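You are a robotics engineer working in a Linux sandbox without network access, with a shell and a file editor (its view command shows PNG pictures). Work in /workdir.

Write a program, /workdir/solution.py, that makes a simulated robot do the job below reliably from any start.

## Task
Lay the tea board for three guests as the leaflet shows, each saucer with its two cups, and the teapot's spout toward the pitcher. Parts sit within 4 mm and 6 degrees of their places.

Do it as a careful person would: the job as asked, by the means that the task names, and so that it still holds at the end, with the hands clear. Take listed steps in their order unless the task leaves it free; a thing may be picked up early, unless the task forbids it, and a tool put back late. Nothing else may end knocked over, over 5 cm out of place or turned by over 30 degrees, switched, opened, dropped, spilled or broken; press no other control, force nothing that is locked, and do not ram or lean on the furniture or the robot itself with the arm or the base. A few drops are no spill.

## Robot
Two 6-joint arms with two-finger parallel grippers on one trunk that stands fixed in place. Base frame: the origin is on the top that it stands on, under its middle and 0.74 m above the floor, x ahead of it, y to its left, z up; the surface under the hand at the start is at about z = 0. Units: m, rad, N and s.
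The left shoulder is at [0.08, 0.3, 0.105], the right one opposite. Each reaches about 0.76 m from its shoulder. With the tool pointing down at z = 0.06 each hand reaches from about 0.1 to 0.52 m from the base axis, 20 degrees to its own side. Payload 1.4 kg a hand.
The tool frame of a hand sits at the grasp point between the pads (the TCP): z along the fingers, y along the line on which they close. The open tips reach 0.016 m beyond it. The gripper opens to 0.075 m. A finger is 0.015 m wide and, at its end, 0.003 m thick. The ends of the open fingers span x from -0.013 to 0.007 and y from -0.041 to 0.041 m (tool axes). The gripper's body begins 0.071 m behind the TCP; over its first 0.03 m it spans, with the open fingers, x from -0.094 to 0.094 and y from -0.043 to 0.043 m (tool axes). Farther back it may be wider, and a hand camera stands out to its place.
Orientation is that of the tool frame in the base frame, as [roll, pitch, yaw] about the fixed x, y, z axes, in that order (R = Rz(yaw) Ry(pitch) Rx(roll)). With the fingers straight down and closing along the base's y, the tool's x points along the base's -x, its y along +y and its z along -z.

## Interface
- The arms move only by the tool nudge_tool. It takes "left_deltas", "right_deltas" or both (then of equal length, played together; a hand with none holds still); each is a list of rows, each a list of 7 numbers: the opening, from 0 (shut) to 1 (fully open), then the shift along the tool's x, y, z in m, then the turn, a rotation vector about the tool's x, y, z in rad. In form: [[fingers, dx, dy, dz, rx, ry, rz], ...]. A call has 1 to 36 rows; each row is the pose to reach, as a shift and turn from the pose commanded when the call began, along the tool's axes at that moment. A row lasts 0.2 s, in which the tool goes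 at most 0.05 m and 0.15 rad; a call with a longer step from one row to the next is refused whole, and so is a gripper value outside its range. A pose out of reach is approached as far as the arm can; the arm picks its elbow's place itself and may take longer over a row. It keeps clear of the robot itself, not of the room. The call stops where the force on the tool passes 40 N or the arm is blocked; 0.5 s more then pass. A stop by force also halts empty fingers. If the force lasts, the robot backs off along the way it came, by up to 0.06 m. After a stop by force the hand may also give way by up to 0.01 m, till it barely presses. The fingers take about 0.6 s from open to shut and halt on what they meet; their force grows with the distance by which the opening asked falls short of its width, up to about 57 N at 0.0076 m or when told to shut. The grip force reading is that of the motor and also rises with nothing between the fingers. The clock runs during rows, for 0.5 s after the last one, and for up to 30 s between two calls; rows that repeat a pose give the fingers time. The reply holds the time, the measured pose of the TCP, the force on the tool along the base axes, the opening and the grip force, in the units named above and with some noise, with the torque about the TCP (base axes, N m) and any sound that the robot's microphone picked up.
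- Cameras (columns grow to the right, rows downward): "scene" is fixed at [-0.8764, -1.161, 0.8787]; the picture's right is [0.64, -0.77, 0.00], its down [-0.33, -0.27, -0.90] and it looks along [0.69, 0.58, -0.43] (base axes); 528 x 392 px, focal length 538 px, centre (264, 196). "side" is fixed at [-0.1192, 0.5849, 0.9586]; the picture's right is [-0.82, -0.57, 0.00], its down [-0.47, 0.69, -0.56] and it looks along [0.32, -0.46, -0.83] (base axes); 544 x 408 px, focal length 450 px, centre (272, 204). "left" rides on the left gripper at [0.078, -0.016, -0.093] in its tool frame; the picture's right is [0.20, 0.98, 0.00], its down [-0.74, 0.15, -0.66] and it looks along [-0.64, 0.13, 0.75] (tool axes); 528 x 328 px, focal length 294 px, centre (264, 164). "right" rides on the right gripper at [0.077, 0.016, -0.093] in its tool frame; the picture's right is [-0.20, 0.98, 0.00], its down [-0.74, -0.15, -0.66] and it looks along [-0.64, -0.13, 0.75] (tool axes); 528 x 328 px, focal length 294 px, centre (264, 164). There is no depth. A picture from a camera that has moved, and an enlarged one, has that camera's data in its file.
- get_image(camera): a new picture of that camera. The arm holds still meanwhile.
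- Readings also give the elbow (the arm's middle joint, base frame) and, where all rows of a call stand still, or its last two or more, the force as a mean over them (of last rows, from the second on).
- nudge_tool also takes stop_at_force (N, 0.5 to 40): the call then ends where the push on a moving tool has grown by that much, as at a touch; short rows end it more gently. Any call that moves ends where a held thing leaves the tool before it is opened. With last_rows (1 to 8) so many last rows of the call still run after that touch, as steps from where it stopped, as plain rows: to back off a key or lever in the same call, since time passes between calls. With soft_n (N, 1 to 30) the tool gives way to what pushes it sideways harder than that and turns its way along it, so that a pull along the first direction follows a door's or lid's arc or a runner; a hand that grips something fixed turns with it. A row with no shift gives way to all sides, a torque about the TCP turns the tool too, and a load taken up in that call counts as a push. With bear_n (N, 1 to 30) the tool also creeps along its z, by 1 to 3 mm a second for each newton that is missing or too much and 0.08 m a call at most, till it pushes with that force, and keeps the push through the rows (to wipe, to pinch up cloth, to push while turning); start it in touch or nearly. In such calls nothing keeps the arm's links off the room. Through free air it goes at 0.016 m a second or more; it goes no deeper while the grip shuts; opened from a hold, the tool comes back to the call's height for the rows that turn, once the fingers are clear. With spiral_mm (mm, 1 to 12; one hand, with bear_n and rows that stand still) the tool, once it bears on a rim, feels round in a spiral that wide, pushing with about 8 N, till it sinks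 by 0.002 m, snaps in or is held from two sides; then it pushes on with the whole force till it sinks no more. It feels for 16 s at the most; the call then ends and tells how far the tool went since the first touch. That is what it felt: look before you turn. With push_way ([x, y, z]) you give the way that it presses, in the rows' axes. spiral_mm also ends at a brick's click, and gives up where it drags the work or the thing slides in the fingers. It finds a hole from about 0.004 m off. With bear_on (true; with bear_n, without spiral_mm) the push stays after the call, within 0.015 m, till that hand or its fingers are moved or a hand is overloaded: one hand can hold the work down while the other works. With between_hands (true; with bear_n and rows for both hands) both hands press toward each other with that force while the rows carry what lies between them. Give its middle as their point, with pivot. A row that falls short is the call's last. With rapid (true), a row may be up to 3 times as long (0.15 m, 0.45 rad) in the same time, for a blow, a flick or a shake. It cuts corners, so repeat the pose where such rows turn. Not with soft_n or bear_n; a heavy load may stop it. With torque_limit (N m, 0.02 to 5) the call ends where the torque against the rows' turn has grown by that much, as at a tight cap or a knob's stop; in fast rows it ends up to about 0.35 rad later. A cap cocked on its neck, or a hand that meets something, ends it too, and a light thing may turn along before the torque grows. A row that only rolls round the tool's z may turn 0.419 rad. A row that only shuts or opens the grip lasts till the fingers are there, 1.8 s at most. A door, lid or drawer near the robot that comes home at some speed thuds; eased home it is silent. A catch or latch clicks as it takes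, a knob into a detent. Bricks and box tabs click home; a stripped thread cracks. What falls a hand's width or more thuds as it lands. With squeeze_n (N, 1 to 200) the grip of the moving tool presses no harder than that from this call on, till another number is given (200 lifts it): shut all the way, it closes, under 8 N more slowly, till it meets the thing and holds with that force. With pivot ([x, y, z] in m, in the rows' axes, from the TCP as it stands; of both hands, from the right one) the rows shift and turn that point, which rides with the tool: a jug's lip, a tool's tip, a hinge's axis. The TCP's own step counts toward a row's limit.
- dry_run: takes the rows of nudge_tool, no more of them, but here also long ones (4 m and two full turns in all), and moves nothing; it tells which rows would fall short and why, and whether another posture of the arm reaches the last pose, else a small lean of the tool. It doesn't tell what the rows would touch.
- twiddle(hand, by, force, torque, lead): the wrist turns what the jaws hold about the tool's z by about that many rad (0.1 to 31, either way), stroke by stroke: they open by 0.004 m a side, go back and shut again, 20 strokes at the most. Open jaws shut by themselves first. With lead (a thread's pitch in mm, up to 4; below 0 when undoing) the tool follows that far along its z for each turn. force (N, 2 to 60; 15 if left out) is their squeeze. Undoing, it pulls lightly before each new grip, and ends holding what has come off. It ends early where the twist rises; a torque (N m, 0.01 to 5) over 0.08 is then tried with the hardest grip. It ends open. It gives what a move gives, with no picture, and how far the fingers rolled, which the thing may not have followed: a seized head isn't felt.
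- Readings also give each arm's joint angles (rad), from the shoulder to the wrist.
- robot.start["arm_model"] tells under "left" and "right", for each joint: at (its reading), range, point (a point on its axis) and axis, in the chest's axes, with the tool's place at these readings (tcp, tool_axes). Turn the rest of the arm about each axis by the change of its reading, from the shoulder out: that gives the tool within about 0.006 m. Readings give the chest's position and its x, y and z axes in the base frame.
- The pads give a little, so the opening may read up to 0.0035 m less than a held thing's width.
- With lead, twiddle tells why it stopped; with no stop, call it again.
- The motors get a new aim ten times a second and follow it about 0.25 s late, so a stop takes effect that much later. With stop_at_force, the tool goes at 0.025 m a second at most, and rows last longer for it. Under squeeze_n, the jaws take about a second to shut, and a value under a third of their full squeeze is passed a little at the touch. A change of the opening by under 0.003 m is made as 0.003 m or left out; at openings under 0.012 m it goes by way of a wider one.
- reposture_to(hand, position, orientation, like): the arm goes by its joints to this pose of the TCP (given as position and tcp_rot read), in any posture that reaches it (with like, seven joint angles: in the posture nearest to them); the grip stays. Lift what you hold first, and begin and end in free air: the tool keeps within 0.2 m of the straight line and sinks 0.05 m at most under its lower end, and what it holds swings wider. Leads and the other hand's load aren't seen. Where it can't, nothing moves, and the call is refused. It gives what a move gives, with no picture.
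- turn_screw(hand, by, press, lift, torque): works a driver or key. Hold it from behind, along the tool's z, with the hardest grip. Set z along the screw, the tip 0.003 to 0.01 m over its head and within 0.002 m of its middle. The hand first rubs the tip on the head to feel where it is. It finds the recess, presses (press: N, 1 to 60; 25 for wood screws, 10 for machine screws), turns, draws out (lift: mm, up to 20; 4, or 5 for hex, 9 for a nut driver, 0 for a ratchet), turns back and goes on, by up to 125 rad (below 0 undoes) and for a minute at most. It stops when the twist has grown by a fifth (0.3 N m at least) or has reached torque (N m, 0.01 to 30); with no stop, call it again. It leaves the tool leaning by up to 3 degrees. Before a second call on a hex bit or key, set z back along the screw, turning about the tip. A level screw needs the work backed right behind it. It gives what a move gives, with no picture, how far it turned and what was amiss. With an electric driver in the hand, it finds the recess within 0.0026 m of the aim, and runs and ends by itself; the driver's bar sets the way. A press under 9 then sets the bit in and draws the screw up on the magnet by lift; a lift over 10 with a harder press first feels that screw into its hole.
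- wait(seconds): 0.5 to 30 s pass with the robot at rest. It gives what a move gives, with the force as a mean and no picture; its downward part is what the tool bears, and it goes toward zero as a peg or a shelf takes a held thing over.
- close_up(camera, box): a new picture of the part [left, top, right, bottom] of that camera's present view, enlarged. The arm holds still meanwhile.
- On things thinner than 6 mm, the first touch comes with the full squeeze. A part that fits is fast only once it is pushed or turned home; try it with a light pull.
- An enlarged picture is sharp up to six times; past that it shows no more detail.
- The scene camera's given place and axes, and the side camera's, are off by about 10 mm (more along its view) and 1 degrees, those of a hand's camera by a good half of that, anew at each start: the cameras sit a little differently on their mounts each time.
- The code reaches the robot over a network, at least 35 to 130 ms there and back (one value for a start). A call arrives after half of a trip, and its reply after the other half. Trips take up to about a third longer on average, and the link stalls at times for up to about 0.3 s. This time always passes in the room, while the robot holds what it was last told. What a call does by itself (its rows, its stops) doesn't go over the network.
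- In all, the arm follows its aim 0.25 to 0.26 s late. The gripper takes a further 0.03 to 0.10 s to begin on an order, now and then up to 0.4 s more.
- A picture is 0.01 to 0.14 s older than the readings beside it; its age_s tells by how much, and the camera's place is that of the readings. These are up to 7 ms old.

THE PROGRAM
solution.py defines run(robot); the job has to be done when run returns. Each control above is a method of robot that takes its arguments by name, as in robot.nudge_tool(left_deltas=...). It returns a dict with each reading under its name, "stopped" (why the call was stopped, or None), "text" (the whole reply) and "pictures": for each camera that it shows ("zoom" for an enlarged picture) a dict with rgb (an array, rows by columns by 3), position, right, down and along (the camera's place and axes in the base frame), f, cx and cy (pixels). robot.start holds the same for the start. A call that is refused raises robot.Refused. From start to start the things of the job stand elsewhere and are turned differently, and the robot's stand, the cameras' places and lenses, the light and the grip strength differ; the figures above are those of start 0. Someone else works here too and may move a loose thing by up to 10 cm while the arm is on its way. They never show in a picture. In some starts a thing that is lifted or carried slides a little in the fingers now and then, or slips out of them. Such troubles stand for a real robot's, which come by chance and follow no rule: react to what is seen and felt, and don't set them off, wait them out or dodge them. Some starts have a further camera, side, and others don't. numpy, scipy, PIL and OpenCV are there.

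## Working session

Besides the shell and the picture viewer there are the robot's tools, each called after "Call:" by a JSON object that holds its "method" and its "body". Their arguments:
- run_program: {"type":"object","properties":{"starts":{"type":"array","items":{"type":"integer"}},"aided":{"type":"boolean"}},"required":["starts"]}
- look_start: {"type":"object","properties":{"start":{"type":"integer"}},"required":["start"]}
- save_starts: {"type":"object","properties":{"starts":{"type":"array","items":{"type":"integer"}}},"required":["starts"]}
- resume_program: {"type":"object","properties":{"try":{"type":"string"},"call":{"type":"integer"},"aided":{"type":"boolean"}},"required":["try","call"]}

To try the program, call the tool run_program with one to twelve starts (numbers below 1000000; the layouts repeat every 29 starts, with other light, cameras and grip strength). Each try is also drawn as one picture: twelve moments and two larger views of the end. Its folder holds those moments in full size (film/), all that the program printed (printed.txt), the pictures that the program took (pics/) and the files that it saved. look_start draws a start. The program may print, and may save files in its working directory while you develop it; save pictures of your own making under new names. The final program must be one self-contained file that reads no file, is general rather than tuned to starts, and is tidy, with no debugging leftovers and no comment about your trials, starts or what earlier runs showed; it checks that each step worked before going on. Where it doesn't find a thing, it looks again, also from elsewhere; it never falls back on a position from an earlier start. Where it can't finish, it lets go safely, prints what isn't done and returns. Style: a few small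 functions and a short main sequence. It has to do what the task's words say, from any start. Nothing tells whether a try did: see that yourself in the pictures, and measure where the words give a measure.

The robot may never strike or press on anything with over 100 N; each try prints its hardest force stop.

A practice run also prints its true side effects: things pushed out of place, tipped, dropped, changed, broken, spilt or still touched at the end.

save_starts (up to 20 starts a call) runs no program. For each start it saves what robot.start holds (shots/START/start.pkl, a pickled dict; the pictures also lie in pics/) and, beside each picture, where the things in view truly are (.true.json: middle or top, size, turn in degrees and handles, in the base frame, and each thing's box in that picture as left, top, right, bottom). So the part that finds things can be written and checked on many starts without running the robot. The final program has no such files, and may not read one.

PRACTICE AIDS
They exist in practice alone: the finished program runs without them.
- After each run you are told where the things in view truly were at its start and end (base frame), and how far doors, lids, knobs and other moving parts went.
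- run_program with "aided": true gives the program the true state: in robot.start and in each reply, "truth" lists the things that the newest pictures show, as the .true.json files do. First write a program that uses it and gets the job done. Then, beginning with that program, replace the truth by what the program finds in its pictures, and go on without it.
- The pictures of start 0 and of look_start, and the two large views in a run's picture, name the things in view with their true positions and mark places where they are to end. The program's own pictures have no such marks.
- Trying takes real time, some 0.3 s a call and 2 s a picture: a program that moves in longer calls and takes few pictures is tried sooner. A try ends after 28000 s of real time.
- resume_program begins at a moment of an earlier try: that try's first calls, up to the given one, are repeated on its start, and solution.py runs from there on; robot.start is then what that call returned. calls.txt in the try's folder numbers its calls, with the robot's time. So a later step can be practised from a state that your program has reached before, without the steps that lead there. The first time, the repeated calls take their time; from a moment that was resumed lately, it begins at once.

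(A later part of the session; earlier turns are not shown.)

```bash
cd /workdir/dev; cat geo.py; cat shp.py
```

```text
import numpy as np, cv2
from scipy.spatial.transform import Rotation
from scipy.spatial import ConvexHull
MM=1e-3
def unit(v): return v/np.maximum(np.linalg.norm(v,axis=-1,keepdims=True),1e-12)
def rot(v): return Rotation.from_rotvec(v).as_matrix()
def frame(p=(0,0,0),R=None):
    T=np.eye(4); T[:3,3]=p
    if R is not None: T[:3,:3]=R
    return T
def flat(x,y,z=0.,yaw=0.): return frame((x,y,z),rot([0,0,yaw]))
def inv(T): return frame(-T[:3,:3].T@T[:3,3],T[:3,:3].T)
def moved(T,X): return X@T[:3,:3].T+T[:3,3]

class Sweep:
    """A profile of (offset, z) points, in mm, swept round a rectangle of half sides `core`."""
    def __init__(s,profile,core=(0,0),at=(0,0,0),cut=False,R=None,lip=None,counts=None):
        s.T=frame(np.array(at)*MM,R); s.Ti=inv(s.T); s.core=np.array(core,float)*MM; s.cut=cut; s.lip=lip
        P=np.array(profile,float)*MM; s.P=P; s.table=None
        d=np.diff(P,axis=0); L=np.linalg.norm(d,axis=1); n=np.c_[d[:,1],-d[:,0]]/L[:,None]
        n=np.vstack([[0,-1],n,[0,1]]); sharp=np.sum(n[1:]*n[:-1],1)<0.83; mid=unit(n[1:]+n[:-1])
        if counts is None:
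            counts=(sharp,[int(l/0.002)+2 for l in L],int(np.clip(P[:,0].max()/0.0014,4,16)),[int(c/0.001)+1 for c in s.core])
        s.counts=counts; sharp,nl,na,ns=counts
        pts=[P[:1]];nor=[n[:1]]
        for j in range(len(d)):
            t=np.linspace(0,1,nl[j])[:,None]; a=n[j+1] if sharp[j] else mid[j]; b=n[j+1] if sharp[j+1] else mid[j+1]
            pts.append(P[j]+t*d[j]); nor.append(unit(a+t*(b-a)))
        pts=np.vstack(pts+[P[-1:]]); nor=np.vstack(nor+[n[-1:]])
        base=[];out=[]
        for k,sg in enumerate([(1,1),(-1,1),(-1,-1),(1,-1)]):
            ang=k*np.pi/2+np.linspace(0,np.pi/2,na+1); nxt=[(-1,1),(-1,-1),(1,-1),(1,1)][k]; m=ns[k%2]
            base+= [sg]*(na+1); out+=list(np.c_[np.cos(ang),np.sin(ang)])
            for t in np.arange(1,m)/m: base.append(np.array(sg)*(1-t)+np.array(nxt)*t); out.append(out[-1])
        base=np.array(base,float)[:,None];out=np.array(out)[:,None]
        def surf(q):
            r=q[None,:,:1]; xy=base*np.maximum(s.core+np.minimum(r,0),0)+out*np.maximum(r,0)
            X=np.concatenate([xy,np.broadcast_to(q[None,:,1:],xy.shape[:2]+(1,))],-1)
            if lip: X[...,:2]+=out*s.bulge(X)[...,None]
            return X
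        X=surf(pts); N=np.concatenate([out*nor[None,:,:1],np.broadcast_to(nor[None,:,1:],X.shape[:2]+(1,))],-1)
        C=surf(P[sharp]); Tn=np.roll(C,-1,0)-np.roll(C,1,0) if lip else np.broadcast_to(np.concatenate([-out[...,1:],out[...,:1],0*out[...,:1]],-1),C.shape)
        s.grid=(moved(s.T,X),N@s.T[:3,:3].T*(-1 if cut else 1))
        C=C.reshape(-1,3);Tn=Tn.reshape(-1,3)
        if P[:,0].max()<=0 :
            k=np.arange(4)*0+np.cumsum([0]+[na+ns[k%2] for k in range(3)]); V=X[k,1:-1]
            C=np.vstack([C,V.reshape(-1,3)]); Tn=np.vstack([Tn,np.tile([0,0,1.],(V.size//3,1))])
        s.crease=(moved(s.T,C),unit(Tn)@s.T[:3,:3].T)
    def bulge(s,X):
        size,width,z0,z1,pw=s.lip
        a=np.abs(np.arctan2(X[...,1],X[...,0]))
        return size*MM*np.clip(1-a/width,0,1)**pw*np.clip((X[...,2]/MM-z0)/(z1-z0),0,1.1)**2
    def sdf(s,X):
        if s.table is None:
            P=s.P/MM*5; s.lo=np.floor(P.min(0))-15; s.lo[0]=min(s.lo[0],-15); sh=(np.ceil(P.max(0)-s.lo)+16).astype(int)
            im=np.zeros(sh[::-1],np.uint8); Q=np.vstack([[s.lo[0]-5,P[0,1]],P,[s.lo[0]-5,P[-1,1]]])-s.lo
            cv2.fillPoly(im,[np.round(Q*16).astype(np.int32)],1,shift=4)
            s.table=(cv2.distanceTransform(1-im,cv2.DIST_L2,5)-np.maximum(cv2.distanceTransform(im,cv2.DIST_L2,5)-1,0))*(MM/5)
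        X=moved(s.Ti,X); qx=np.abs(X[...,0])-s.core[0]; qy=np.abs(X[...,1])-s.core[1]
        r=np.hypot(np.maximum(qx,0),np.maximum(qy,0))+np.minimum(np.maximum(qx,qy),0)
        if s.lip: r=r-s.bulge(X)
        u=r*(5/MM)-s.lo[0]; v=X[...,2]*(5/MM)-s.lo[1]; h,w=s.table.shape
        uc=np.clip(u,0,w-1); vc=np.clip(v,0,h-1)
        return s.table[(vc+.5).astype(int),(uc+.5).astype(int)]+np.hypot(np.maximum(u-uc,0),v-vc)*(MM/5)

class Tube:
    """A bent round bar in the x-z plane through (x, z, radius) points, in mm."""
    cut=False
    def __init__(s,path,counts=None):
        s.P=np.array(path,float)*MM; s.counts=None
        t=np.linspace(0,len(s.P)-1,4*len(s.P)); Q=np.array([np.interp(t,np.arange(len(s.P)),c) for c in s.P.T]).T
        d=unit(np.gradient(Q[:,:2],axis=0)); a=np.linspace(0,2*np.pi,16,endpoint=False)[:,None]
        N=np.stack([-d[:,1]*np.cos(a),np.sin(a)+0*t,d[:,0]*np.cos(a)],-1)
        s.grid=(np.c_[Q[:,0],0*t,Q[:,1]]+N*Q[:,2:],N); s.crease=(np.zeros((0,3)),)*2
    def sdf(s,X):
        out=np.inf
        for a,b in zip(s.P,s.P[1:]):
            d=b-a; x=X[...,0]-a[0]; z=X[...,2]-a[1]; t=np.clip((x*d[0]+z*d[1])/(d[0]**2+d[1]**2),0,1)
            out=np.minimum(out,np.sqrt((x-t*d[0])**2+X[...,1]**2+(z-t*d[1])**2)-a[2]-t*d[2])
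        return out

class Loft:
    """A bar through rectangular sections (z, x0, x1, y0, y1), in mm."""
    cut=False; grid=None
    def __init__(s,sections,at=(0,0,0),R=None,counts=None):
        s.T=frame(np.array(at)*MM,R); s.Ti=inv(s.T); s.P=P=np.array(sections,float)*MM
        C=np.stack([P[:,[i,j,0]] for i,j in((1,3),(2,3),(2,4),(1,4))])
        E=[(c[k],c[k+1]) for c in C for k in range(len(P)-1)]+[(C[i-1,k],C[i,k]) for i in range(4) for k in(0,-1)]
        s.counts=counts or [int(np.linalg.norm(a-b)/0.0015)+2 for a,b in E]
        L=[np.linspace(a,b,n) for (a,b),n in zip(E,s.counts)]
        s.crease=(moved(s.T,np.vstack(L)),np.vstack([np.tile(unit(c[-1]-c[0]),(len(c),1)) for c in L])@s.T[:3,:3].T)
    def sdf(s,X):
        X=moved(s.Ti,X); z=X[...,2]; x0,x1,y0,y1=[np.interp(z,s.P[:,0],c) for c in s.P.T[1:]]
        q=np.stack([np.maximum(x0-X[...,0],X[...,0]-x1),np.maximum(y0-X[...,1],X[...,1]-y1),np.maximum(s.P[0,0]-z,z-s.P[-1,0])])
        return np.linalg.norm(np.maximum(q,0),axis=0)+np.minimum(q.max(0),0)

class Shape:
    def __init__(s,*prims):
        s.prims=prims
        P=np.vstack([p.crease[0] if p.grid is None else p.grid[0].reshape(-1,3) for p in prims if not p.cut])
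        s.lo,s.hi=P.min(0),P.max(0); s.mid=(s.lo+s.hi)/2; s.radius=np.linalg.norm(P-s.mid,axis=1).max()
        s.crease=[np.vstack([p.crease[k] for p in prims]) for k in (0,1)]
        s.keep=None
    def sdf(s,X):
        d=np.inf
        for p in s.prims: d=np.maximum(d,-p.sdf(X)) if p.cut else np.minimum(d,p.sdf(X))
        return d
    def contours(s,eye):
        """Points and tangents of the creases and of the outline as seen from eye."""
        Xs,Ts=[s.crease[0]],[s.crease[1]]
        for p in s.prims:
            if p.grid is None: continue
            X,N=p.grid; f=np.sum((eye-X)*N,-1)
            for ax in (0,1):
                g=np.roll(f,-1,ax); hit=f*g<0
                if ax: hit[:,-1]=False
                i,j=np.nonzero(hit); i2,j2=(i,j+1) if ax else ((i+1)%len(f),j)
                t=(f[i,j]/(f[i,j]-g[i,j]))[:,None]; x=X[i,j]+t*(X[i2,j2]-X[i,j])
                Xs.append(x); Ts.append(unit(np.cross(N[i,j]+t*(N[i2,j2]-N[i,j]),eye-x)))
        return np.vstack(Xs),np.vstack(Ts)
    def hides(s,X,eye,depth=0.0004):
        """Which of the points X this shape hides from eye."""
        D=unit(eye-X); Ds=np.where(np.abs(D)<1e-9,1e-9,D)
        a,b=(s.lo-0.002-X)/Ds,(s.hi+0.002-X)/Ds
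        t=np.maximum(np.minimum(a,b).max(1),0); end=np.maximum(a,b).min(1)
        out=np.zeros(len(X),bool); k=np.nonzero(t<end)[0]; steps=np.arange(6)*0.0008
        while len(k):
            d=s.sdf(X[k,None]+(t[k,None]+steps)[...,None]*D[k,None])
            out[k]=d.min(1)<-depth; t[k]+=steps[-1]+np.maximum(d[:,-1],0.0008); k=k[~out[k]&(t[k]<end[k])]
        return out

class View:
    def __init__(s,pic):
        s.rgb=pic['rgb']; s.f=pic['f']; s.c=np.array([pic['cx'],pic['cy']])-0.5
        s.T=frame(pic['position'],Rotation.from_matrix(np.array([pic['right'],pic['down'],pic['along']]).T).as_matrix())
        s.size=np.array(s.rgb.shape[1::-1])
        L=np.log(cv2.GaussianBlur(s.rgb.astype(np.float32),(0,0),0.8)+12)
        s.feat=L@np.array([[.33,.33,.33],[1.2,-1.2,0],[.6,.6,-1.2]],np.float32).T
    def pixels(s,Xc): return s.c+s.f*Xc[...,:2]/np.maximum(Xc[...,2:],1e-4)
    def project(s,X): return s.pixels(moved(inv(s.T),X))
    def strength(s,u,n,reach):
        """Edge strength across the image normals n, at half-pixel steps."""
        k=np.arange(-2*reach-1,2*reach+2)*0.5; t=np.c_[-n[:,1],n[:,0]]; acc=0
        for o in (-1.3,0,1.3):
            M=(u[:,None]+o*t[:,None]+k[None,:,None]*n[:,None]).astype(np.float32)
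            acc=acc+cv2.remap(s.feat,M[...,0],M[...,1],cv2.INTER_CUBIC,borderMode=cv2.BORDER_REPLICATE)
        return np.linalg.norm(acc[:,2:]-acc[:,:-2],axis=-1)/3

def edges(view,shape,T,others,spacing=3):
    """Visible edge points of shape at pose T: indices, points and tangents in its frame."""
    eye=view.T[:3,3]; e=moved(inv(T),eye); X,Tn=shape.contours(e); Xc=moved(inv(view.T)@T,X); u=view.pixels(Xc)
    k=np.nonzero((Xc[:,2]>0.02)&(u>3).all(1)&(u<view.size-4).all(1)&(np.abs(np.sum(Tn*unit(e-X),1))<0.97))[0]
    k=k[np.abs(shape.sdf(X[k]))<0.0004]
    k=k[~shape.hides(X[k],e)]
    cell=(u[k]//spacing).astype(int); k=k[np.unique(cell[:,0]*1000+cell[:,1],return_index=True)[1]]
    for S,To in others:
        if len(k): k=k[~S.hides(moved(inv(To)@T,X[k]),moved(inv(To),eye),-0.0005 if getattr(S,'fat',0) else 0.0004)]
    return k,X[k],Tn[k]
def across(view,Xc,Tc):
    """Pixel, image normal and d(offset along it)/d(camera-frame point)."""
    u=view.pixels(Xc); t=Tc[:,:2]-Xc[:,:2]*Tc[:,2:]/Xc[:,2:]; n=unit(np.c_[-t[:,1],t[:,0]])
    G=np.c_[n,-np.sum(n*Xc[:,:2],1)/Xc[:,2]]*view.f/Xc[:,2:]
    return u,n,G
from geo import *
def pocket(core,r,at,top,depth,ch): return (Sweep,dict(profile=[(r,top-depth),(r,top-ch),(r+ch,top),(r+ch,top+1)],core=core,at=(*at,0),cut=True))
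def S(profile,**k): return (Sweep,dict(profile=profile,**k))
DEF={}
def shape(**p):
    def f(fn): DEF[fn.__name__]=(fn,p); return fn
    return f
@shape(hx=100,hy=180,r=16,h=25,ch=1.5,sx=-61,sy=113,shx=26,shy=50,sr=16,sd=4,pc=1.2,px=41,py=25,phx=30,phy=63,pr=11,pd=16,bx=41,by=140,bhx=34,bhy=16,br=6,bd=10,jx=41,jy=-118,jr=22.5,jd=5)
def board(p):
    return [S([(p.r,0),(p.r,p.h-p.ch),(p.r-p.ch,p.h)],core=(p.hx-p.r,p.hy-p.r))]+[pocket((p.shx-p.sr,p.shy-p.sr),p.sr,(p.sx,k*p.sy),p.h,p.sd,p.pc) for k in(-1,0,1)]+[
      pocket((p.phx-p.pr,p.phy-p.pr),p.pr,(p.px,p.py),p.h,p.pd,p.pc),pocket((p.bhx-p.br,p.bhy-p.br),p.br,(p.bx,p.by),p.h,p.bd,p.pc),pocket((0,0),p.jr,(p.jx,p.jy),p.h,p.jd,p.pc)]
@shape(r=9,w=2.5,fl=3,hx=62,hy=29)
def pan(p): return [S([(p.r,0),(p.r,30),(p.r-p.w,30),(p.r-p.w,p.fl)],core=(p.hx-p.r,p.hy-p.r))]
@shape(r=9,w=3.5,z=6,wr=21,wd=3,wc=0.8,s0=33,ds=8.5,sw=2,sl=19,hx=62,hy=29)
def grate(p): return [S([(p.r-p.w,0),(p.r-p.w,p.z),(p.r,p.z),(p.r,18)],core=(p.hx-p.r,p.hy-p.r)),pocket((0,0),p.wr,(0,0),18,p.wd,p.wc)]+[
    S([(0,-1),(0,18),(1,18.01),(1,19)],core=(p.sw,p.sl),at=(s*(p.s0+k*p.ds),0,0),cut=True) for s in(-1,1) for k in range(3)]
@shape(fr=20,fz=4,r1=28,r2=35,r3=37.5,r4=36,r5=31,nr=24.5,nz=52,ir=20,h=61,h0z=44,h1x=-48,h1z=47,h2x=-59,h2z=42,h3x=-63,h3z=32,h4x=-58,h4z=22,h5x=-46,h5z=17,h6z=18,hr=3.7,s0z=24,s0r=9,s1x=48,s1z=30,s1r=7,s2x=57,s2z=42,s2r=5.3,s3x=66,s3z=55,s3r=3.8)
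def teapot(p): return [S([(p.fr,0),(p.fr,p.fz),(p.r1,9),(p.r2,19),(p.r3,29),(p.r4,38),(p.r5,46),(p.nr,p.nz),(p.nr,p.h),(p.ir,p.h),(p.ir,p.nz),(30,38),(30,22),(18,8)]),
   (Tube,dict(path=[(-31,p.h0z,p.hr),(p.h1x,p.h1z,p.hr),(p.h2x,p.h2z,p.hr),(p.h3x,p.h3z,p.hr),(p.h4x,p.h4z,p.hr),(p.h5x,p.h5z,p.hr),(-33,p.h6z,p.hr)])),
   (Tube,dict(path=[(34,p.s0z,p.s0r),(p.s1x,p.s1z,p.s1r),(p.s2x,p.s2z,p.s2r),(p.s3x,p.s3z,p.s3r)]))]
@shape(r=19,R=26,z=42,ir=17.5)
def infuser(p): return [S([(p.r,0),(p.r,p.z),(p.R,p.z),(p.R,48),(p.ir,48),(p.ir,2)])]
@shape(r=16,z=8,R=26,z2=11.5,kr=7,kz=18,kt=30,tr=3.5)
def lid(p): return [S([(p.r,0),(p.r,p.z),(p.R,p.z),(p.R,p.z2),(p.kr,p.kz),(p.kr,p.kt),(p.tr,32)])]
@shape(fr=21.5,fz=7,r1=25.5,r2=27,R=27,ir=24,lip=8,lw=0.7,z0=40,pw=1.5)
def pitcher(p): return [S([(p.fr,0),(p.fr,p.fz),(p.r1,13),(p.r2,22),(p.R,66),(p.ir,66),(p.ir,22),(18,8)],lip=(p.lip,p.lw,p.z0,66,p.pw))]
@shape(r=22,z=6,R=29,ir=26.5,br=17,bz=2)
def strainer(p): return [S([(p.r,0),(p.r,p.z),(p.R,p.z),(p.R,19),(p.ir,19),(p.br,p.bz)])]
@shape(r=5,ch=1,y=17,w=6.7,c=2,hx=15,hy=33)
def block(p): return [S([(p.r,0),(p.r,50-p.ch),(p.r-p.ch,50)],core=(p.hx-p.r,p.hy-p.r))]+[pocket((p.w,p.w),0,(0,s*p.y),50,40,p.c) for s in(-1,1)]
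LIE=rot([0,np.pi/2,0])
@shape(w=6,l=85,fr=5,fz=96,br=5.5,bz=110,b2=3.8,L=130)
def brush(p): return [S([(-1.5,0),(0,2),(0,p.l)],core=(p.w,p.w),R=LIE,at=(-65,0,6)),S([(p.fr,p.l-1),(p.fr,p.fz),(p.br,p.bz),(p.b2,121),(0.8,p.L)],R=LIE,at=(-65,0,6))]
@shape(w=6,l=85,x1=98,x2=124,hw=11,tw=6,L=138,t=3.5,wz=9,w0=6,wt=2.5,w1=10)
def scoop(p):
    k=dict(R=LIE,at=(-69,0,6)); out=[(p.l,p.w0,p.w1),(p.x1,p.hw,p.w1),(p.x2,p.hw,p.wz),(p.L,p.tw,0)]
    return [S([(-1.5,0),(0,2),(0,p.l)],core=(p.w,p.w),**k),(Loft,dict(sections=[(z,6-p.t,6,-y,y) for z,y,h in out],**k))]+[
      (Loft,dict(sections=[(z,6-h,6,*sorted((s*y,s*(y-p.wt)))) for z,y,h in out[:3]],**k)) for s in(-1,1)]
@shape(r=16,h=13,ch=0.8,x1=-25,r1=11.5,x2=22,r2=14.5,d=4,hx=49,hy=25)
def saucer(p): return [S([(p.r,0),(p.r,p.h)],core=(p.hx-p.r,p.hy-p.r)),pocket((0,0),p.r1,(p.x1,0),p.h,p.d,p.ch),pocket((0,0),p.r2,(p.x2,0),p.h,p.d,p.ch)]
@shape(fr=14,fz=6,r1=19.5,r2=22,R=22.5,ir=20.3)
def tasting(p): return [S([(p.fr,0),(p.fr,p.fz),(p.r1,12),(p.r2,20),(p.R,30),(p.ir,30),(17,14),(11,8)])]
@shape(fr=11,fz=7,r1=14,r2=15,R=15,ir=13)
def aroma(p): return [S([(p.fr,0),(p.fr,p.fz),(p.r1,12),(p.r2,18),(p.R,50),(p.ir,50),(p.ir-.3,18),(9,9)])]
class P(dict): __getattr__=dict.__getitem__
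def build(name,p=None,like=None):
    fn,p0=DEF[name]; specs=fn(P({**p0,**(p or {})}))
    return Shape(*[c(**k,counts=like.prims[i].counts if like else None) for i,(c,k) in enumerate(specs)])
def verts(S): return np.vstack([p.crease[0] if p.grid is None else p.grid[0].reshape(-1,3) for p in S.prims])
KIND={'drip pan':'pan','bamboo grate':'grate','clay teapot':'teapot','teapot infuser':'infuser','clay lid':'lid','sharing pitcher':'pitcher','copper strainer':'strainer','tool block':'block','bamboo scoop':'scoop','pot brush':'brush'}
def kind(n): return KIND.get(n) or ('saucer' if 'saucer' in n else n.split()[1])
def truepose(t):
    k=kind(t['name']); yaw=np.radians(t['yaw']+{'scoop':90,'brush':90}.get(k,0))
    T=flat(*t['centre'][:2],0,yaw)
    return T@flat(-0.0015,0) if k=='teapot' else T
FP=dict(zt=12,t0=-6,t1=4,to=2.5,a0=-14,a1=5.5,ao=4.5,b0=-31,b1=6.5,bo=10,bi=0.5,c0=-49,c1=7,co=17,ci=1.8,zb=-55,d0=-70,d1=7,do=21,di=3,ai=0,ti=0)
def finger(s,p=None,like=None,fat=0):
    p=P({**FP,**(p or {})}); rows=[(p.zb,p.d0,p.d1,p.di,p.do),(-38,p.c0,p.c1,p.ci,p.co),(-18,p.b0,p.b1,p.bi,p.bo),(2,p.a0,p.a1,p.ai,p.ao),(p.zt+fat,p.t0,p.t1,p.ti,p.to)]
    return Shape(Loft([(z,x0-fat,x1+fat,*sorted((s*(a-fat),s*(b+fat)))) for z,x0,x1,a,b in rows],counts=like.prims[0].counts if like else None))
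def fingers(gap):
    out=[]
    for s in(-1,1):
        rows=[(-60,-70,11,-2,25),(18,-8,9,-2,5)]
        out.append(Shape(Loft([(z,x0,x1,*sorted((s*(a+gap*500),s*(b+gap*500)))) for z,x0,x1,a,b in rows])))
    return out+[Shape(Loft([(-90,-94,10,-60,60),(-58,-94,10,-60,60)]))]
def draw(view,items,scale=2,gamma=0.7,others=()):
    im=cv2.resize((255*(view.rgb/255)**gamma).astype('u1'),None,fx=scale,fy=scale,interpolation=cv2.INTER_CUBIC)
    for i,(S_,T) in enumerate(items):
        k,X,Tn=edges(view,S_,T,[o for j,o in enumerate(items) if j!=i]+list(others),spacing=4)
        for u in (view.project(moved(T,X))+.5)*scale-.5: cv2.circle(im,(int(u[0]*16),int(u[1]*16)),12,(0,255,255),-1,cv2.LINE_AA,4)
    return im
```

```bash
cd /workdir/dev; cat fit.py; cat bundle.py; cat base.py; cat kin.py
```

```text
from shp import *
from scipy.spatial import cKDTree
def oriented(view):
    if not hasattr(view,'ori'):
        gx=cv2.Sobel(view.feat,-1,1,0,scale=1/8); gy=cv2.Sobel(view.feat,-1,0,1,scale=1/8)
        xx,xy,yy=[cv2.GaussianBlur((a*b).sum(-1),(0,0),0.8) for a,b in((gx,gx),(gx,gy),(gy,gy))]
        m=[np.sqrt(np.maximum(xx*np.cos(a)**2+2*xy*np.cos(a)*np.sin(a)+yy*np.sin(a)**2,0)).astype('f4') for a in np.arange(8)*np.pi/8]
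        m=[np.maximum(m[k]-1.3*m[(k+4)%8],0) for k in range(8)]; m=[x/(x+0.03) for x in m]
        view.ori={b:np.array([cv2.GaussianBlur(cv2.dilate(x,np.ones((b,b))),(0,0),b/2+.01) for x in m]) for b in(7,3,1)}
    return view.ori
def search(view,u,n,J,L,rng=np.random.default_rng(0),w=0.25):
    """J: (N,2,D) px per unit; L: prior sqrt (D,K). returns delta, score"""
    O=oriented(view); b=np.round(np.arctan2(n[:,1],n[:,0])/np.pi*8).astype(int)%8
    sel=rng.permutation(len(u))[:350]; u,b=u[sel],b[sel]; A=(J[sel]@L).reshape(-1,L.shape[1]).T.astype('f4')
    K=L.shape[1]; mu=np.zeros(K); C=np.eye(K); W,H=view.size
    for blur,N in((7,3000),(7,1000),(7,600),(3,600),(3,500),(3,400),(3,400),(1,400)):
        z=mu+rng.standard_normal((N,K))@C.T; z[0]=mu
        p=u+(z.astype('f4')@A).reshape(N,-1,2)+.5
        sc=O[blur][b,np.clip(p[...,1],0,H-1).astype(int),np.clip(p[...,0],0,W-1).astype(int)].sum(1)*w-0.5*(z*z).sum(1)
        e=z[np.argsort(-sc)[:24]]; mu=e[:12].mean(0); C=np.linalg.cholesky(np.cov(e.T)*1.3+0.08*C@C.T)
    return L@mu,sc.max()
def twist(d): return frame(d[:3],rot(d[3:]))
def camjac(view,Xc,G):  # offset along normal per camera twist (camera frame)
    return -np.c_[G,np.cross(Xc,G)]
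def pixjac(view,Xc):
    z=Xc[:,2]; G=[np.c_[1+0*z,0*z,-Xc[:,0]/z]*(view.f/z)[:,None],np.c_[0*z,1+0*z,-Xc[:,1]/z]*(view.f/z)[:,None]]
    return np.stack([camjac(view,Xc,g) for g in G],1)
def match(view,u,n,reach,sig):
    E=view.strength(u,n,reach); k=np.arange(-2*reach,2*reach+1)*.5
    pk=np.zeros_like(E,bool); pk[:,1:-1]=(E[:,1:-1]>=E[:,:-2])&(E[:,1:-1]>E[:,2:])
    sc=pk*(E/(E+0.05))**2*np.exp(-k**2/(2*sig**2)); j=np.clip(sc.argmax(1),1,len(k)-2); i=np.arange(len(u))
    a,b,c=E[i,j-1],E[i,j],E[i,j+1]; off=k[j]+0.25*np.clip((a-c)/np.minimum(a-2*b+c,-1e-9),-1,1)
    return off,(sc.max(1)>0)*np.clip((b-0.012)/0.05,0,1)
def collect(view,items,occ,spacing=3):
    out=[]
    for i,(S_,T) in enumerate(items):
        c=moved(inv(view.T)@T,S_.mid)
        if c[2]<-S_.radius or c[2]>0.6: out.append((np.zeros((0,3)),)*2); continue
        k,X,Tn=edges(view,S_,T,[o for j,o in enumerate(items) if j!=i]+occ,spacing); out.append((X,Tn))
    return out
def stack(view,items,pts):
    Ms=[inv(view.T)@T for S_,T in items]
    return np.vstack([moved(M,X) for M,(X,t) in zip(Ms,pts)]),np.vstack([t@M[:3,:3].T for M,(X,t) in zip(Ms,pts)])
def camprior(sr=0.04,st=0.005,piv=(0,0,0.1)):
    L=np.diag([st]*3+[sr]*3); piv=np.array(piv,float)
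    for k in range(3): L[:3,3+k]=np.cross(piv,np.eye(3)[k])*sr
    return L
def align(view,items,occf,L,coarse=2):
    for c in range(coarse):
        pts=collect(view,items,occf(view)); Xc,Tc=stack(view,items,pts); u,n,G=across(view,Xc,Tc)
        if len(u)<20: return None
        d,sc=search(view,u,n,pixjac(view,Xc),L*(1 if c==0 else 0.4)); view.T=view.T@twist(d)
    pts=collect(view,items,occf(view)); Li=np.linalg.inv(L@L.T)
    for sig in(3,2,2,1.5,1.5):
        Xc,Tc=stack(view,items,pts); u,n,G=across(view,Xc,Tc); off,w=match(view,u,n,5,sig); J=camjac(view,Xc,G)
        w=w/(1+(off/(sig*.7))**2); d=np.linalg.solve(J.T@(J*w[:,None])+Li,J.T@(w*off)); view.T=view.T@twist(d)
    return np.mean((np.abs(off)<1)&(w>0.1)),len(u)
def toolpose(rd,h): return frame(rd[h+'_position'],Rotation.from_euler('xyz',rd[h+'_tcp_rot']).as_matrix())
def loadrun(path):
    import pickle
    log=pickle.load(open(path,'rb')); out=[]
    for k,(tag,r) in enumerate(log):
        c,pic=list(r['pictures'].items())[0]
        if tag in('grip','gfull'): continue
        v=View(pic); v.tag=tag; v.k=k; v.T0=v.T.copy()
        v.h=min(('left','right'),key=lambda h:np.linalg.norm(np.array(r['read'][h][h+'_position'])-pic['position']))
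        v.rd=r['read'][v.h]; v.tool=toolpose(v.rd,v.h); v.mount=inv(v.T)@v.tool; v.gap=v.rd[v.h+'_finger_gap']; v.zoom=c=='zoom'
        v.fing=fingers(v.gap); out.append(v)
    return out,r['truth']
def occf(v): return [(S_,v.T@v.mount) for S_ in v.fing]
import sys,time; sys.path.insert(0,'/workdir/dev')
from fit import *; import pickle,os; from mont import *
class Bundle:
    def __init__(s):
        s.par={n:dict(DEF[n][1]) for n in DEF}; s.views=[]; s.scenes={}
    def shapes(s): s.SH={n:build(n,s.par[n]) for n in DEF}
    def items(s,v): return [(s.SH[o['kind']],o['T']) for o in s.scenes[v.scene]]
    def step(s,sig,free=True,psig=1.0):
        s.shapes(); idx={}; n=0
        def slot(key,k):
            nonlocal n
            if key not in idx: idx[key]=np.arange(n,n+k); n+=k
            return idx[key]
        dV={};tree={}
        for nm in DEF:
            V0=verts(s.SH[nm]); tree[nm]=cKDTree(V0); slot(nm,len(s.par[nm]))
            dV[nm]=np.stack([(verts(build(nm,{**s.par[nm],k:x+0.02},s.SH[nm]))-V0)/0.02 for k,x in s.par[nm].items()],-1)
        for sc,O in s.scenes.items():
            for i in range(len(O)): slot((sc,i),3)
        for v in s.views: slot(v.cam,6)
        H=np.zeros((n,n)); g=np.zeros(n); stat={}
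        for v in s.views:
            it=s.items(v); pts=collect(v,it,occf(v),4); v.q=[0,0]
            for i,((S_,T),(X,Tn)) in enumerate(zip(it,pts)):
                if len(X)<8: continue
                o=s.scenes[v.scene][i]; M=inv(v.T)@T; Xc=moved(M,X); u,nn,G=across(v,Xc,Tn@M[:3,:3].T)
                sg=sig*(v.f/294.5)**0.6
                off,w=match(v,u,nn,int(3*sg)+1,sg); w=w/(1+(off/(sg*.6))**2)*0.3; Go=G@M[:3,:3]
                J=np.c_[camjac(v,Xc,G),Go[:,:2],np.cross(X,Go)[:,2],np.einsum('ni,nik->nk',Go,dV[o['kind']][tree[o['kind']].query(X)[1]])]
                k=np.r_[idx[v.cam],idx[(v.scene,i)],idx[o['kind']]]
                H[np.ix_(k,k)]+=J.T@(J*w[:,None]); g[k]+=J.T@(w*off)
                good=(np.abs(off)<0.8*(v.f/294.5)**0.6)&(w>0.01); stat.setdefault(o['kind'],[]).append(good); v.q[0]+=good.sum(); v.q[1]+=len(good)
        for nm in DEF:
            for k,(p,x) in zip(idx[nm],s.par[nm].items()):
                w=1/(psig*(0.15 if p in('lw','pw') else 1))**2 if free and (nm,p) not in FIX else 1e6; H[k,k]+=w+4; g[k]+=w*((DEF[nm][1][p]-x) if free else 0)
        for sc,O in s.scenes.items():
            for i,o in enumerate(O):
                k=idx[(sc,i)]; D=inv(o['T'])@o['T0']; w=1/np.array(o['sig'])**2
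                H[k,k]+=w; g[k]+=w*np.r_[D[:2,3],np.arctan2(D[1,0],D[0,0])]
        L=camprior(0.03,0.006); Li=np.linalg.inv(L@L.T); done=set()
        for v in s.views:
            if v.cam in done: continue
            done.add(v.cam); k=idx[v.cam]; D=inv(v.T)@v.T0; H[np.ix_(k,k)]+=Li; g[k]+=Li@np.r_[D[:3,3],Rotation.from_matrix(D[:3,:3]).as_rotvec()]
        d=np.linalg.solve(H,g); C=np.linalg.inv(H)
        for nm in DEF:
            for k,p in zip(idx[nm],s.par[nm]): s.par[nm][p]+=d[k]
        for sc,O in s.scenes.items():
            for i,o in enumerate(O): e=d[idx[(sc,i)]]; o['T']=o['T']@flat(e[0],e[1],0,e[2])
        for v in s.views: v.T=v.T@twist(d[idx[v.cam]]); v.cov=C[np.ix_(idx[v.cam],idx[v.cam])]
        print(sig,{k:round(np.concatenate(x).mean(),2).item() for k,x in stat.items()})
    def show(s):
        for nm in DEF: print(nm,','.join(f'{k}={x:.1f}' for k,x in s.par[nm].items()))
FIX={('teapot','h'),('brush','L'),('scoop','L'),('pan','hx'),('pan','hy'),('grate','hx'),('grate','hy'),('block','hx'),('block','hy'),('saucer','hx'),('saucer','hy')}
def scene(truth,B):
    O=[]
    for t in truth:
        k=kind(t['name']); T=truepose(t); sg=[0.0005,0.0005,0.008]
        if k=='pitcher': sg=[0.004,0.004,0.3]
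        if k=='teapot': sg=[0.003,0.001,0.02]
        O.append(dict(kind=k,name=t['name'],T=T,T0=T,sig=sg))
    return O+[dict(kind='board',name='board',T=B,T0=B,sig=[0.02,0.02,0.1])]
def save(b):
    for v in b.views:
        v.__dict__.pop('ori',None)
    pickle.dump((b.par,b.scenes,[(v.run,v.k,v.T,v.cov,v.q) for v in b.views]),open('/workdir/dev/bundle.pkl','wb'))
def restore():
    b=Bundle(); par,b.scenes,VT=pickle.load(open('/workdir/dev/bundle.pkl','rb'))
    for n in DEF: b.par[n].update({k:x for k,x in par.get(n,{}).items() if k in b.par[n]})
    for run in dict.fromkeys(x[0] for x in VT):
        V,truth=loadrun(f'/workdir/runs/{run}/log.pkl'); D={x[1]:x for x in VT if x[0]==run}
        for i,v in enumerate(V):
            if v.k not in D: continue
            v.run=run; v.scene=run[3:]; v.T,v.cov,v.q=D[v.k][2:]; v.cam=V[i-1].cam if v.zoom else (run,v.k); b.views.append(v)
    b.shapes(); return b
if __name__=='__main__':
    res=pickle.load(open('/workdir/dev/init.pkl','rb')); b=Bundle(); b.shapes()
    for run in('009_start0','009_start13','008_start0'):
        V,truth=loadrun(f'/workdir/runs/{run}/log.pkl'); b.scenes.setdefault(run[3:],scene(truth,res[run[3:]]))
        for i,v in enumerate(V):
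            v.run=run; v.scene=run[3:]; v.T=res[run][i-1 if v.zoom else i]; v.cam=V[i-1].cam if v.zoom else (run,v.k); b.views.append(v)
    for sc,O in b.scenes.items():
        o=[o for o in O if o['kind']=='pitcher'][0]; best=[]
        for a in range(8):
            T=o['T0']@flat(0,0,0,a*np.pi/4)@flat(-0.002,0); q=0
            for v in b.views:
                if v.scene!=sc: continue
                k,X,Tn=edges(v,b.SH['pitcher'],T,occf(v))
                if len(k)>10:
                    M=inv(v.T)@T; u,n,G=across(v,moved(M,X),Tn@M[:3,:3].T); off,w=match(v,u,n,4,2); q+=np.sum(w*np.exp(-off**2/4)-0.3)
            best.append((q,a,T))
        print([round(x[0]) for x in best]); o['T']=o['T0']=max(best,key=lambda x:x[0])[2]
    for sig,free in((3,0),(3,0),(2.5,1),(2.5,1),(2,1),(2,1),(2,1),(1.5,1),(1.5,1),(1.5,1),(1.2,1),(1.2,1)): b.step(sig,free,2)
    b.show(); save(b)
import numpy as np
from scipy.spatial.transform import Rotation as Rot
def rot(v): return Rot.from_rotvec(v).as_matrix()
def down(yaw=0.,pitch=0.,roll=0.):
    return rot([0,0,yaw])@rot([0,-pitch,0])@rot([roll,0,0])@np.diag([-1.,1,-1])
class Kin:
    def __init__(s,start,h):
        m=start['arm_model'][h]; k=[0,1,3,4,5,6]
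        s.at=np.array(m['at'])[k]; s.lim=np.array(m['range'])[k]
        c=np.array(start['chest position'])
        s.pt=np.array(m['point'])[k]+c; s.ax=np.array(m['axis'])[k]; s.ax/=np.linalg.norm(s.ax,axis=1)[:,None]
        s.tcp=np.array(m['tcp'])+c; s.R=Rot.from_matrix(np.array(m['tool_axes']).T).as_matrix()
    def fk(s,q):
        R=np.eye(3);t=np.zeros(3);P=[];A=[]
        for i in range(6):
            P.append(R@s.pt[i]+t);A.append(R@s.ax[i])
            Ri=rot(s.ax[i]*(q[i]-s.at[i])); t=t+R@(s.pt[i]-Ri@s.pt[i]); R=R@Ri
        p=R@s.tcp+t; P=np.array(P);A=np.array(A)
        return p,R@s.R,np.vstack([np.cross(A,p-P).T,A.T]),P
    def ik(s,p,R,q=None):
        q=s.at.copy() if q is None else np.array(q)
        for it in range(60):
            p0,R0,J,_=s.fk(q); e=np.r_[p-p0,Rot.from_matrix(R@R0.T).as_rotvec()]
            if np.abs(e).max()<1e-5: break
            dq=np.linalg.solve(J.T@J+1e-5*np.eye(6),J.T@e); q=q+dq/max(1,np.abs(dq).max()/0.4)
        return q,(np.minimum(q-s.lim[:,0],s.lim[:,1]-q).min() if np.abs(e).max()<1e-3 else -9)
def pose(r,h):
    return np.array(r[h+'_position']), Rot.from_euler('xyz', r[h+'_tcp_rot']).as_matrix()
class Arm:
    verbose=False
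    def __init__(s,robot,h):
        s.robot=robot;s.h=h;s.K=Kin(robot.start,h);s.p,s.R=pose(robot.start,h);s.q=s.K.at.copy();s.g=1;s.r=robot.start
    def go(s,p,R,g=None,hold=2,**kw):
        if g is not None: s.g=g
        q1,m=s.K.ik(np.array(p),R,s.q)
        if m<0: print('IK margin',m,q1)
        n=1
        while True:
            Q=[s.K.fk(s.q+(q1-s.q)*k/n)[:2] for k in range(n+1)]
            if all(np.linalg.norm(a[0]-b[0])<0.045 and Rot.from_matrix(a[1].T@b[1]).magnitude()<0.14 for a,b in zip(Q,Q[1:])): break
            n+=1
        rows=[[s.g,*(s.R.T@(a-s.p)),*Rot.from_matrix(s.R.T@b).as_rotvec()] for a,b in Q[1:]]
        s.r=s.robot.nudge_tool(**{s.h+'_deltas':rows+[rows[-1]]*hold},**kw)
        s.p,s.R=Q[-1];s.q=q1
        pm,Rm=pose(s.r,s.h)
        bad=[l for l in s.r['text'].split('\n') if 'reach' in l or 'short' in l or 'stop' in l]
        if bad:
            print(bad); s.p,s.R=pm,Rm; s.q=np.array(s.r[s.h+'_joint angles'])[[0,1,3,4,5,6]]
        if s.verbose: print(s.h,'t',s.r['time'],'err',((pm-s.p)*1000).round(1),np.degrees(Rot.from_matrix(Rm@s.R.T).as_rotvec()).round(2),s.r['stopped'])
        return s.r
def tool_for_cam(robot,h,cam_pos,R):
    c=np.array([0.078,-0.016 if h=='left' else 0.016,-0.093])
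    return np.array(cam_pos)-R@c

import pickle
def proj(pic,P):
    d=np.array(P)-pic['position']; z=d@pic['along']
    return np.array([pic['cx']+pic['f']*(d@pic['right'])/z, pic['cy']+pic['f']*(d@pic['down'])/z])
def view(A,P,elev,dist,daz=0):
    base=np.array([0.06,0.3 if A.h=='left' else -0.3]); az=np.arctan2(*(P[:2]-base)[::-1])+daz
    for e in np.radians(np.arange(elev,10,-4)):
        d=np.array([np.cos(az)*np.cos(e),np.sin(az)*np.cos(e),-np.sin(e)])
        R=down(az,np.radians(68)-e); p=tool_for_cam(None,A.h,P-d*dist,R)
        q,m=A.K.ik(p,R)
        if m>0.05 and p[2]>0.085 and np.linalg.norm(p[:2]-base)>0.15: return p,R
LOG=[]
def shot(r,tag,arms=None):
    d={k:v for k,v in r.items() if k!='text'}
    if arms: d['read']={h:{k:v for k,v in A.r.items() if k not in('text','pictures','truth','arm_model')} for h,A in arms.items()}
    LOG.append((tag,d)); return r
def zoom(robot,h,pic,P,rad):
    u=proj(pic,P); s=pic['f']*rad/((P-pic['position'])@pic['along']); H,W=pic['rgb'].shape[:2]
    b=[max(0,u[0]-s*W/H),max(0,u[1]-s),min(W,u[0]+s*W/H),min(H,u[1]+s)]
    return robot.close_up(camera=h,box=[int(x) for x in b])
import numpy as np
from scipy.spatial.transform import Rotation as Rot
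def rot(v): return Rot.from_rotvec(v).as_matrix()
def down(yaw=0.,pitch=0.,roll=0.):
    return rot([0,0,yaw])@rot([0,-pitch,0])@rot([roll,0,0])@np.diag([-1.,1,-1])
class Kin:
    def __init__(s,start,h):
        m=start['arm_model'][h]; k=[0,1,3,4,5,6]
        s.at=np.array(m['at'])[k]; s.lim=np.array(m['range'])[k]
        c=np.array(start['chest position'])
        s.pt=np.array(m['point'])[k]+c; s.ax=np.array(m['axis'])[k]; s.ax/=np.linalg.norm(s.ax,axis=1)[:,None]
        s.tcp=np.array(m['tcp'])+c; s.R=Rot.from_matrix(np.array(m['tool_axes']).T).as_matrix()
    def fk(s,q):
        R=np.eye(3);t=np.zeros(3);P=[];A=[]
        for i in range(6):
            P.append(R@s.pt[i]+t);A.append(R@s.ax[i])
            Ri=rot(s.ax[i]*(q[i]-s.at[i])); t=t+R@(s.pt[i]-Ri@s.pt[i]); R=R@Ri
        p=R@s.tcp+t; P=np.array(P);A=np.array(A)
        return p,R@s.R,np.vstack([np.cross(A,p-P).T,A.T]),P
    def ik(s,p,R,q=None):
        q=s.at.copy() if q is None else np.array(q)
        for it in range(60):
            p0,R0,J,_=s.fk(q); e=np.r_[p-p0,Rot.from_matrix(R@R0.T).as_rotvec()]
            if np.abs(e).max()<1e-5: break
            dq=np.linalg.solve(J.T@J+1e-5*np.eye(6),J.T@e); q=q+dq/max(1,np.abs(dq).max()/0.4)
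        return q,(np.minimum(q-s.lim[:,0],s.lim[:,1]-q).min() if np.abs(e).max()<1e-3 else -9)
if __name__=='__main__':
    import pickle
    s=pickle.load(open('/workdir/shots/0/start.pkl','rb'))
    K=Kin(s,'right')
    print(K.fk([0.693, 0.527,  1.164, 1.025, 1.838, 0.536])[0], K.fk([0.654, 0.843, 0.555, 1.538, 1.7, 0.541])[0])
    p,R,J,P=K.fk(np.array([0,0,np.pi/2,0,np.pi/2,0])); print(p,R.round(3),P.round(4))
    for pitch in (0,0.1,0.2,0.35,0.5,0.8):
        print('pitch',pitch)
        for r in np.arange(0.1,0.75,0.05):
            zs=[z for z in np.arange(0,0.45,0.01) if K.ik(np.array([0.06+r,-0.3,z]),down(0,pitch))[1]>0.01]
            print('  r %.2f'%r, (min(zs).round(2),max(zs).round(2)) if zs else None,end=';')
        print()
```

View /workdir/start0/pics/000_side.png

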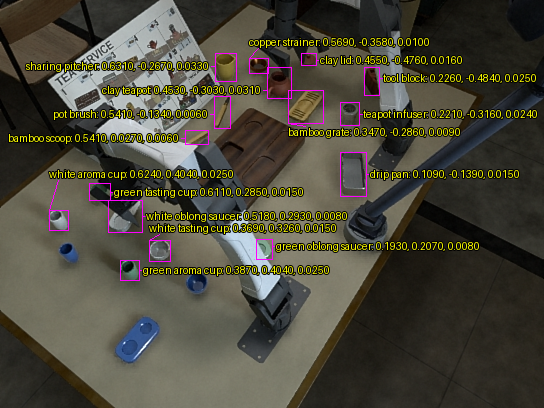

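View /workdir/start0/pics/000_scene.png

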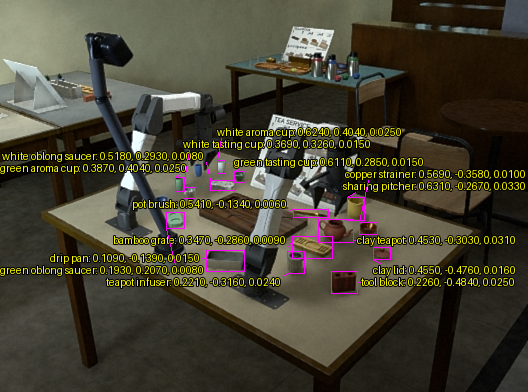

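```bash
cd /workdir; cat solution.py | tail -40; ls runs runs/010_start13 runs/010_start13/pics | head -150; cat dev/mont.py; cat dev/t7.py; cat dev/t6.py
```

```text
LOG=[]
def shot(r,tag,arms=None):
    d={k:v for k,v in r.items() if k!='text'}
    if arms: d['read']={h:{k:v for k,v in A.r.items() if k not in('text','pictures','truth','arm_model')} for h,A in arms.items()}
    LOG.append((tag,d)); return r
def zoom(robot,h,pic,P,rad):
    u=proj(pic,P); s=pic['f']*rad/((P-pic['position'])@pic['along']); H,W=pic['rgb'].shape[:2]
    b=[max(0,u[0]-s*W/H),max(0,u[1]-s),min(W,u[0]+s*W/H),min(H,u[1]+s)]
    return robot.close_up(camera=h,box=[int(x) for x in b])
def run(robot):
    import time
    arms={h:Arm(robot,h) for h in('left','right')}
    rng=np.random.default_rng(1); M=[]
    t0=time.time()
    for h,A in arms.items():
        sg=1 if h=='left' else -1
        for k in range(5):
            R=down(rng.uniform(-0.8,0.8),rng.uniform(0.2,0.6),rng.uniform(-0.2,0.2)); p=np.array([rng.uniform(0.28,0.48),sg*rng.uniform(0.2,0.4),0.16])
            r=A.go(p,R,hold=0); M.append((h,'big',A.p,A.R,A.q,{k:v for k,v in r.items() if k.startswith(h) or k=='time'}))
            r=robot.wait(seconds=1); M.append((h,'wait',A.p,A.R,A.q,{k:v for k,v in r.items() if k.startswith(h) or k=='time'}))
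            d=rng.standard_normal(3); d/=np.linalg.norm(d)
            for s in [1,1,1,1,-1,-1,-1,-1,-1,-1,-1,-1] if k<2 else rng.uniform(-6,6,8):
                if k>=2: d=rng.standard_normal(3)*0.6
                r=A.go(A.p+d*s*0.001,R,hold=0); M.append((h,'small',A.p,A.R,A.q,{k:v for k,v in r.items() if k.startswith(h) or k=='time'}))
    print('calls',len(M),time.time()-t0); t0=time.time()
    import os; print(os.cpu_count(),os.getcwd(),os.path.exists('/workdir/dev'))
    x=np.random.rand(1000,1000); t0=time.time()
    for i in range(20): np.sin(x)
    print('bench',time.time()-t0)
    for t in robot.start['truth']:
        if not any(n in t['name'] for n in('pan','infuser','pitcher','green','scoop','grate','teapot')): continue
        P=np.array(t['centre']); h='left' if P[1]>0.1 else 'right'; A=arms[h]
        for elev,dist,daz in((72,0.19,0.3),(40,0.2,-0.5),(22,0.3,0.2)):
            v=view(A,P,elev,dist,daz)
            if v is None: continue
            A.go(*v); t0=time.time()
            r=shot(robot.get_image(camera=h),t['name']+' full',arms)
            shot(zoom(robot,h,r['pictures'][h],P,max(t['size'])*0.35+0.03),t['name'],arms)
    print('2 pics',time.time()-t0)
    pickle.dump(LOG,open('log.pkl','wb')); pickle.dump(M,open('moves.pkl','wb'))
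runs:
003_start4
004_start0
005_start0
006_start0
006_start1
006_start2
006_start3
007_start2
008_start0
009_start0
009_start13
010_start13

runs/010_start13:
calls.txt
film
film.png
log.pkl
moves.pkl
pics
printed.txt
solution.py

runs/010_start13/pics:
000_left.json
000_left.png
000_right.json
000_right.png
000_scene.json
000_scene.png
000_side.json
000_side.png
138_right.json
138_right.png
139_zoom.json
139_zoom.png
141_right.json
141_right.png
142_zoom.json
142_zoom.png
144_right.json
144_right.png
145_zoom.json
145_zoom.png
148_right.json
148_right.png
149_zoom.json
149_zoom.png
151_right.json
151_right.png
152_zoom.json
152_zoom.png
154_right.json
154_right.png
155_zoom.json
155_zoom.png
158_right.json
158_right.png
159_zoom.json
159_zoom.png
161_right.json
161_right.png
162_zoom.json
162_zoom.png
164_right.json
164_right.png
165_zoom.json
165_zoom.png
168_right.json
168_right.png
169_zoom.json
169_zoom.png
171_right.json
171_right.png
172_zoom.json
172_zoom.png
174_right.json
174_right.png
175_zoom.json
175_zoom.png
178_right.json
178_right.png
179_zoom.json
179_zoom.png
181_left.json
181_left.png
182_zoom.json
182_zoom.png
184_left.json
184_left.png
185_zoom.json
185_zoom.png
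188_left.json
188_left.png
189_zoom.json
189_zoom.png
191_left.json
191_left.png
192_zoom.json
192_zoom.png
194_left.json
194_left.png
195_zoom.json
195_zoom.png
198_left.json
198_left.png
199_zoom.json
199_zoom.png
201_left.json
201_left.png
202_zoom.json
202_zoom.png
204_left.json
204_left.png
205_zoom.json
205_zoom.png
207_left.json
207_left.png
208_zoom.json
208_zoom.png
import pickle, numpy as np, cv2, sys
from PIL import Image
def load(i): return pickle.load(open(f'/workdir/shots/{i}/start.pkl','rb'))
def mont(ims, cols, w=None):
    h=max(i.shape[0] for i in ims); w=max(i.shape[1] for i in ims)
    rows=(len(ims)+cols-1)//cols
    M=np.zeros((rows*h,cols*w,3),np.uint8)
    for k,i in enumerate(ims):
        r,c=divmod(k,cols); M[r*h:r*h+i.shape[0],c*w:c*w+i.shape[1]]=i
    return M
if __name__=='__main__':
    for i in range(29):
        s=load(i)
        print(i,{c:(p['rgb'].shape[:2],p['f'],list(np.round(p['position'],2))) for c,p in s['pictures'].items()}, s['left_position'], s['right_position'])
    for k in range(0,29,9):
        Image.fromarray(mont([load(i)['pictures']['scene']['rgb'] for i in range(k,min(29,k+9))],3)).save(f'/workdir/dev/scene{k}.png')
from bundle import *
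np.set_printoptions(precision=2,suppress=True,linewidth=170)
V=[]
for i in range(29):
    st=load(i)
    for h in('left','right'):
        v=View(st['pictures'][h]); v.T=inv(toolpose(st,h))@v.T; v.T0=v.T.copy(); v.gap=st[h+'_finger_gap']; v.cam=(i,h); v.own=1; V.append(v)
for h in('left','right'):
    Ts=np.array([v.T for v in V if v.cam[1]==h]); print(h,Ts[:,:3,3].mean(0)*1e3,Ts[:,:3,3].std(0)*1e3,Rotation.from_matrix(Ts[:,:3,:3]).mean().as_rotvec().round(4).tolist())
log=pickle.load(open('/workdir/runs/009_start0/log.pkl','rb'))
for tag,r in log:
    c,pic=list(r['pictures'].items())[0]
    if tag=='fing':
        v=View(pic); v.T=inv(toolpose(r['read'][c],c))@v.T; v.T0=v.T.copy(); v.gap=r['read'][c][c+'_finger_gap']; v.cam=(0,c); v.own=1; V.append(v)
    if tag=='grip':
        v=View(pic); v.T=inv(toolpose(r['read']['left'],'left'))@v.T; v.T0=v.T.copy(); v.gap=r['read']['left']['left_finger_gap']; v.cam=('g',len(V)); v.own=0; V.append(v)
# calibrated relative poses for the outside views
D=pickle.load(open('/workdir/dev/kinerr.pkl','rb'))
par=dict(FP)
def its(v,F): return [(F[k],flat(0,s*v.gap/2)) for k,s in enumerate((-1,1))]
F=[finger(s,par) for s in(-1,1)]; first={}
for v in V:
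    if v.cam in first: v.T=first[v.cam].T; continue
    first[v.cam]=v
    a=align(v,its(v,F),lambda v:[],camprior(0.008,0.003,(0,0,0)) if v.own else camprior(0.02,0.008,(0,0,0.3)))
for sig in(4,4,3,3,3,2,2,2,1.5,1.5,1.5,1.5):
    F=[finger(s,par) for s in(-1,1)]; K=len(par); idx={c:K+6*i+np.arange(6) for i,c in enumerate(first)}; n=K+6*len(idx); H=np.zeros((n,n)); g=np.zeros(n); st=[]
    dV=[np.stack([(verts(finger(s,{**par,k:x+.02},f))-verts(f))/.02 for k,x in par.items()],-1) for s,f in zip((-1,1),F)]
    for v in V:
        it=its(v,F)
        for (S_,T),(X,Tn),dv in zip(it,collect(v,it,[],4),dV):
            m=X[:,2]>-0.052; X,Tn=X[m],Tn[m]
            if len(X)<5: continue
            M=inv(v.T)@T; Xc=moved(M,X); u,nn,G=across(v,Xc,Tn@M[:3,:3].T); off,w=match(v,u,nn,int(3*sig)+1,sig); w=w/(1+(off/(sig*.6))**2)*(0.1 if v.own else 0.5)
            J=np.c_[np.einsum('ni,nik->nk',G@M[:3,:3],dv[cKDTree(verts(S_)).query(X)[1]]),camjac(v,Xc,G)]; k=np.r_[:K,idx[v.cam]]
            H[np.ix_(k,k)]+=J.T@(J*w[:,None]); g[k]+=J.T@(w*off); st.append((np.abs(off)<1)&(w>0.005))
    for k,p in enumerate(par): w=1/9 if p!='ti' else 1e4; H[k,k]+=w+1; g[k]+=w*(FP[p]-par[p])
    for c,v in first.items():
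        L=camprior(0.008,0.003,(0,0,0)) if v.own else camprior(0.03,0.01,(0,0,0.3)); Li=np.linalg.inv(L@L.T); k=idx[c]; D=inv(v.T)@v.T0; H[np.ix_(k,k)]+=Li; g[k]+=Li@np.r_[D[:3,3],Rotation.from_matrix(D[:3,:3]).as_rotvec()]
    d=np.linalg.solve(H,g)
    for k,p in enumerate(par): par[p]+=d[k]
    for v in V: v.T=v.T@twist(d[idx[v.cam]])
print(np.concatenate(st).mean(),','.join(f'{k}={x:.1f}' for k,x in par.items()))
E=np.array([np.r_[(v.T-v.T0)[:3,3]*1e3,Rotation.from_matrix(v.T[:3,:3]@v.T0[:3,:3].T).as_rotvec()*57.3] for v in V[:58]]); print(E.mean(0),E.std(0),np.abs(E).max(0)); print(E[[0,1,26,27]])
Image.fromarray(mont([draw(v,its(v,F),1,0.55)[::-1,::-1] for v in V[-6:]+[V[3],V[62],V[65]]],3)).save('/workdir/dev/a.png')
import pickle,numpy as np
np.set_printoptions(precision=1,suppress=True,linewidth=190)
M=pickle.load(open('/workdir/runs/010_start13/moves.pkl','rb'))
pq=None;pm=None
for i,(h,tag,p,R,q,r) in enumerate(M):
    m=np.array(r[h+'_joint angles'])[[0,1,3,4,5,6]]
    if pq is not None and i<48: print(tag.ljust(5),'dcmd',np.clip((q-pq)*1e3,-99,99).round().astype(int),'moved',np.clip((m-pm)*1e3,-99,99).round().astype(int),'lag',((q-m)*1e3).round().astype(int),'perr',(np.array(r[h+'_position'])-p)*1e3,r[h+'_ft_force'])
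    pq,pm=q,m
```

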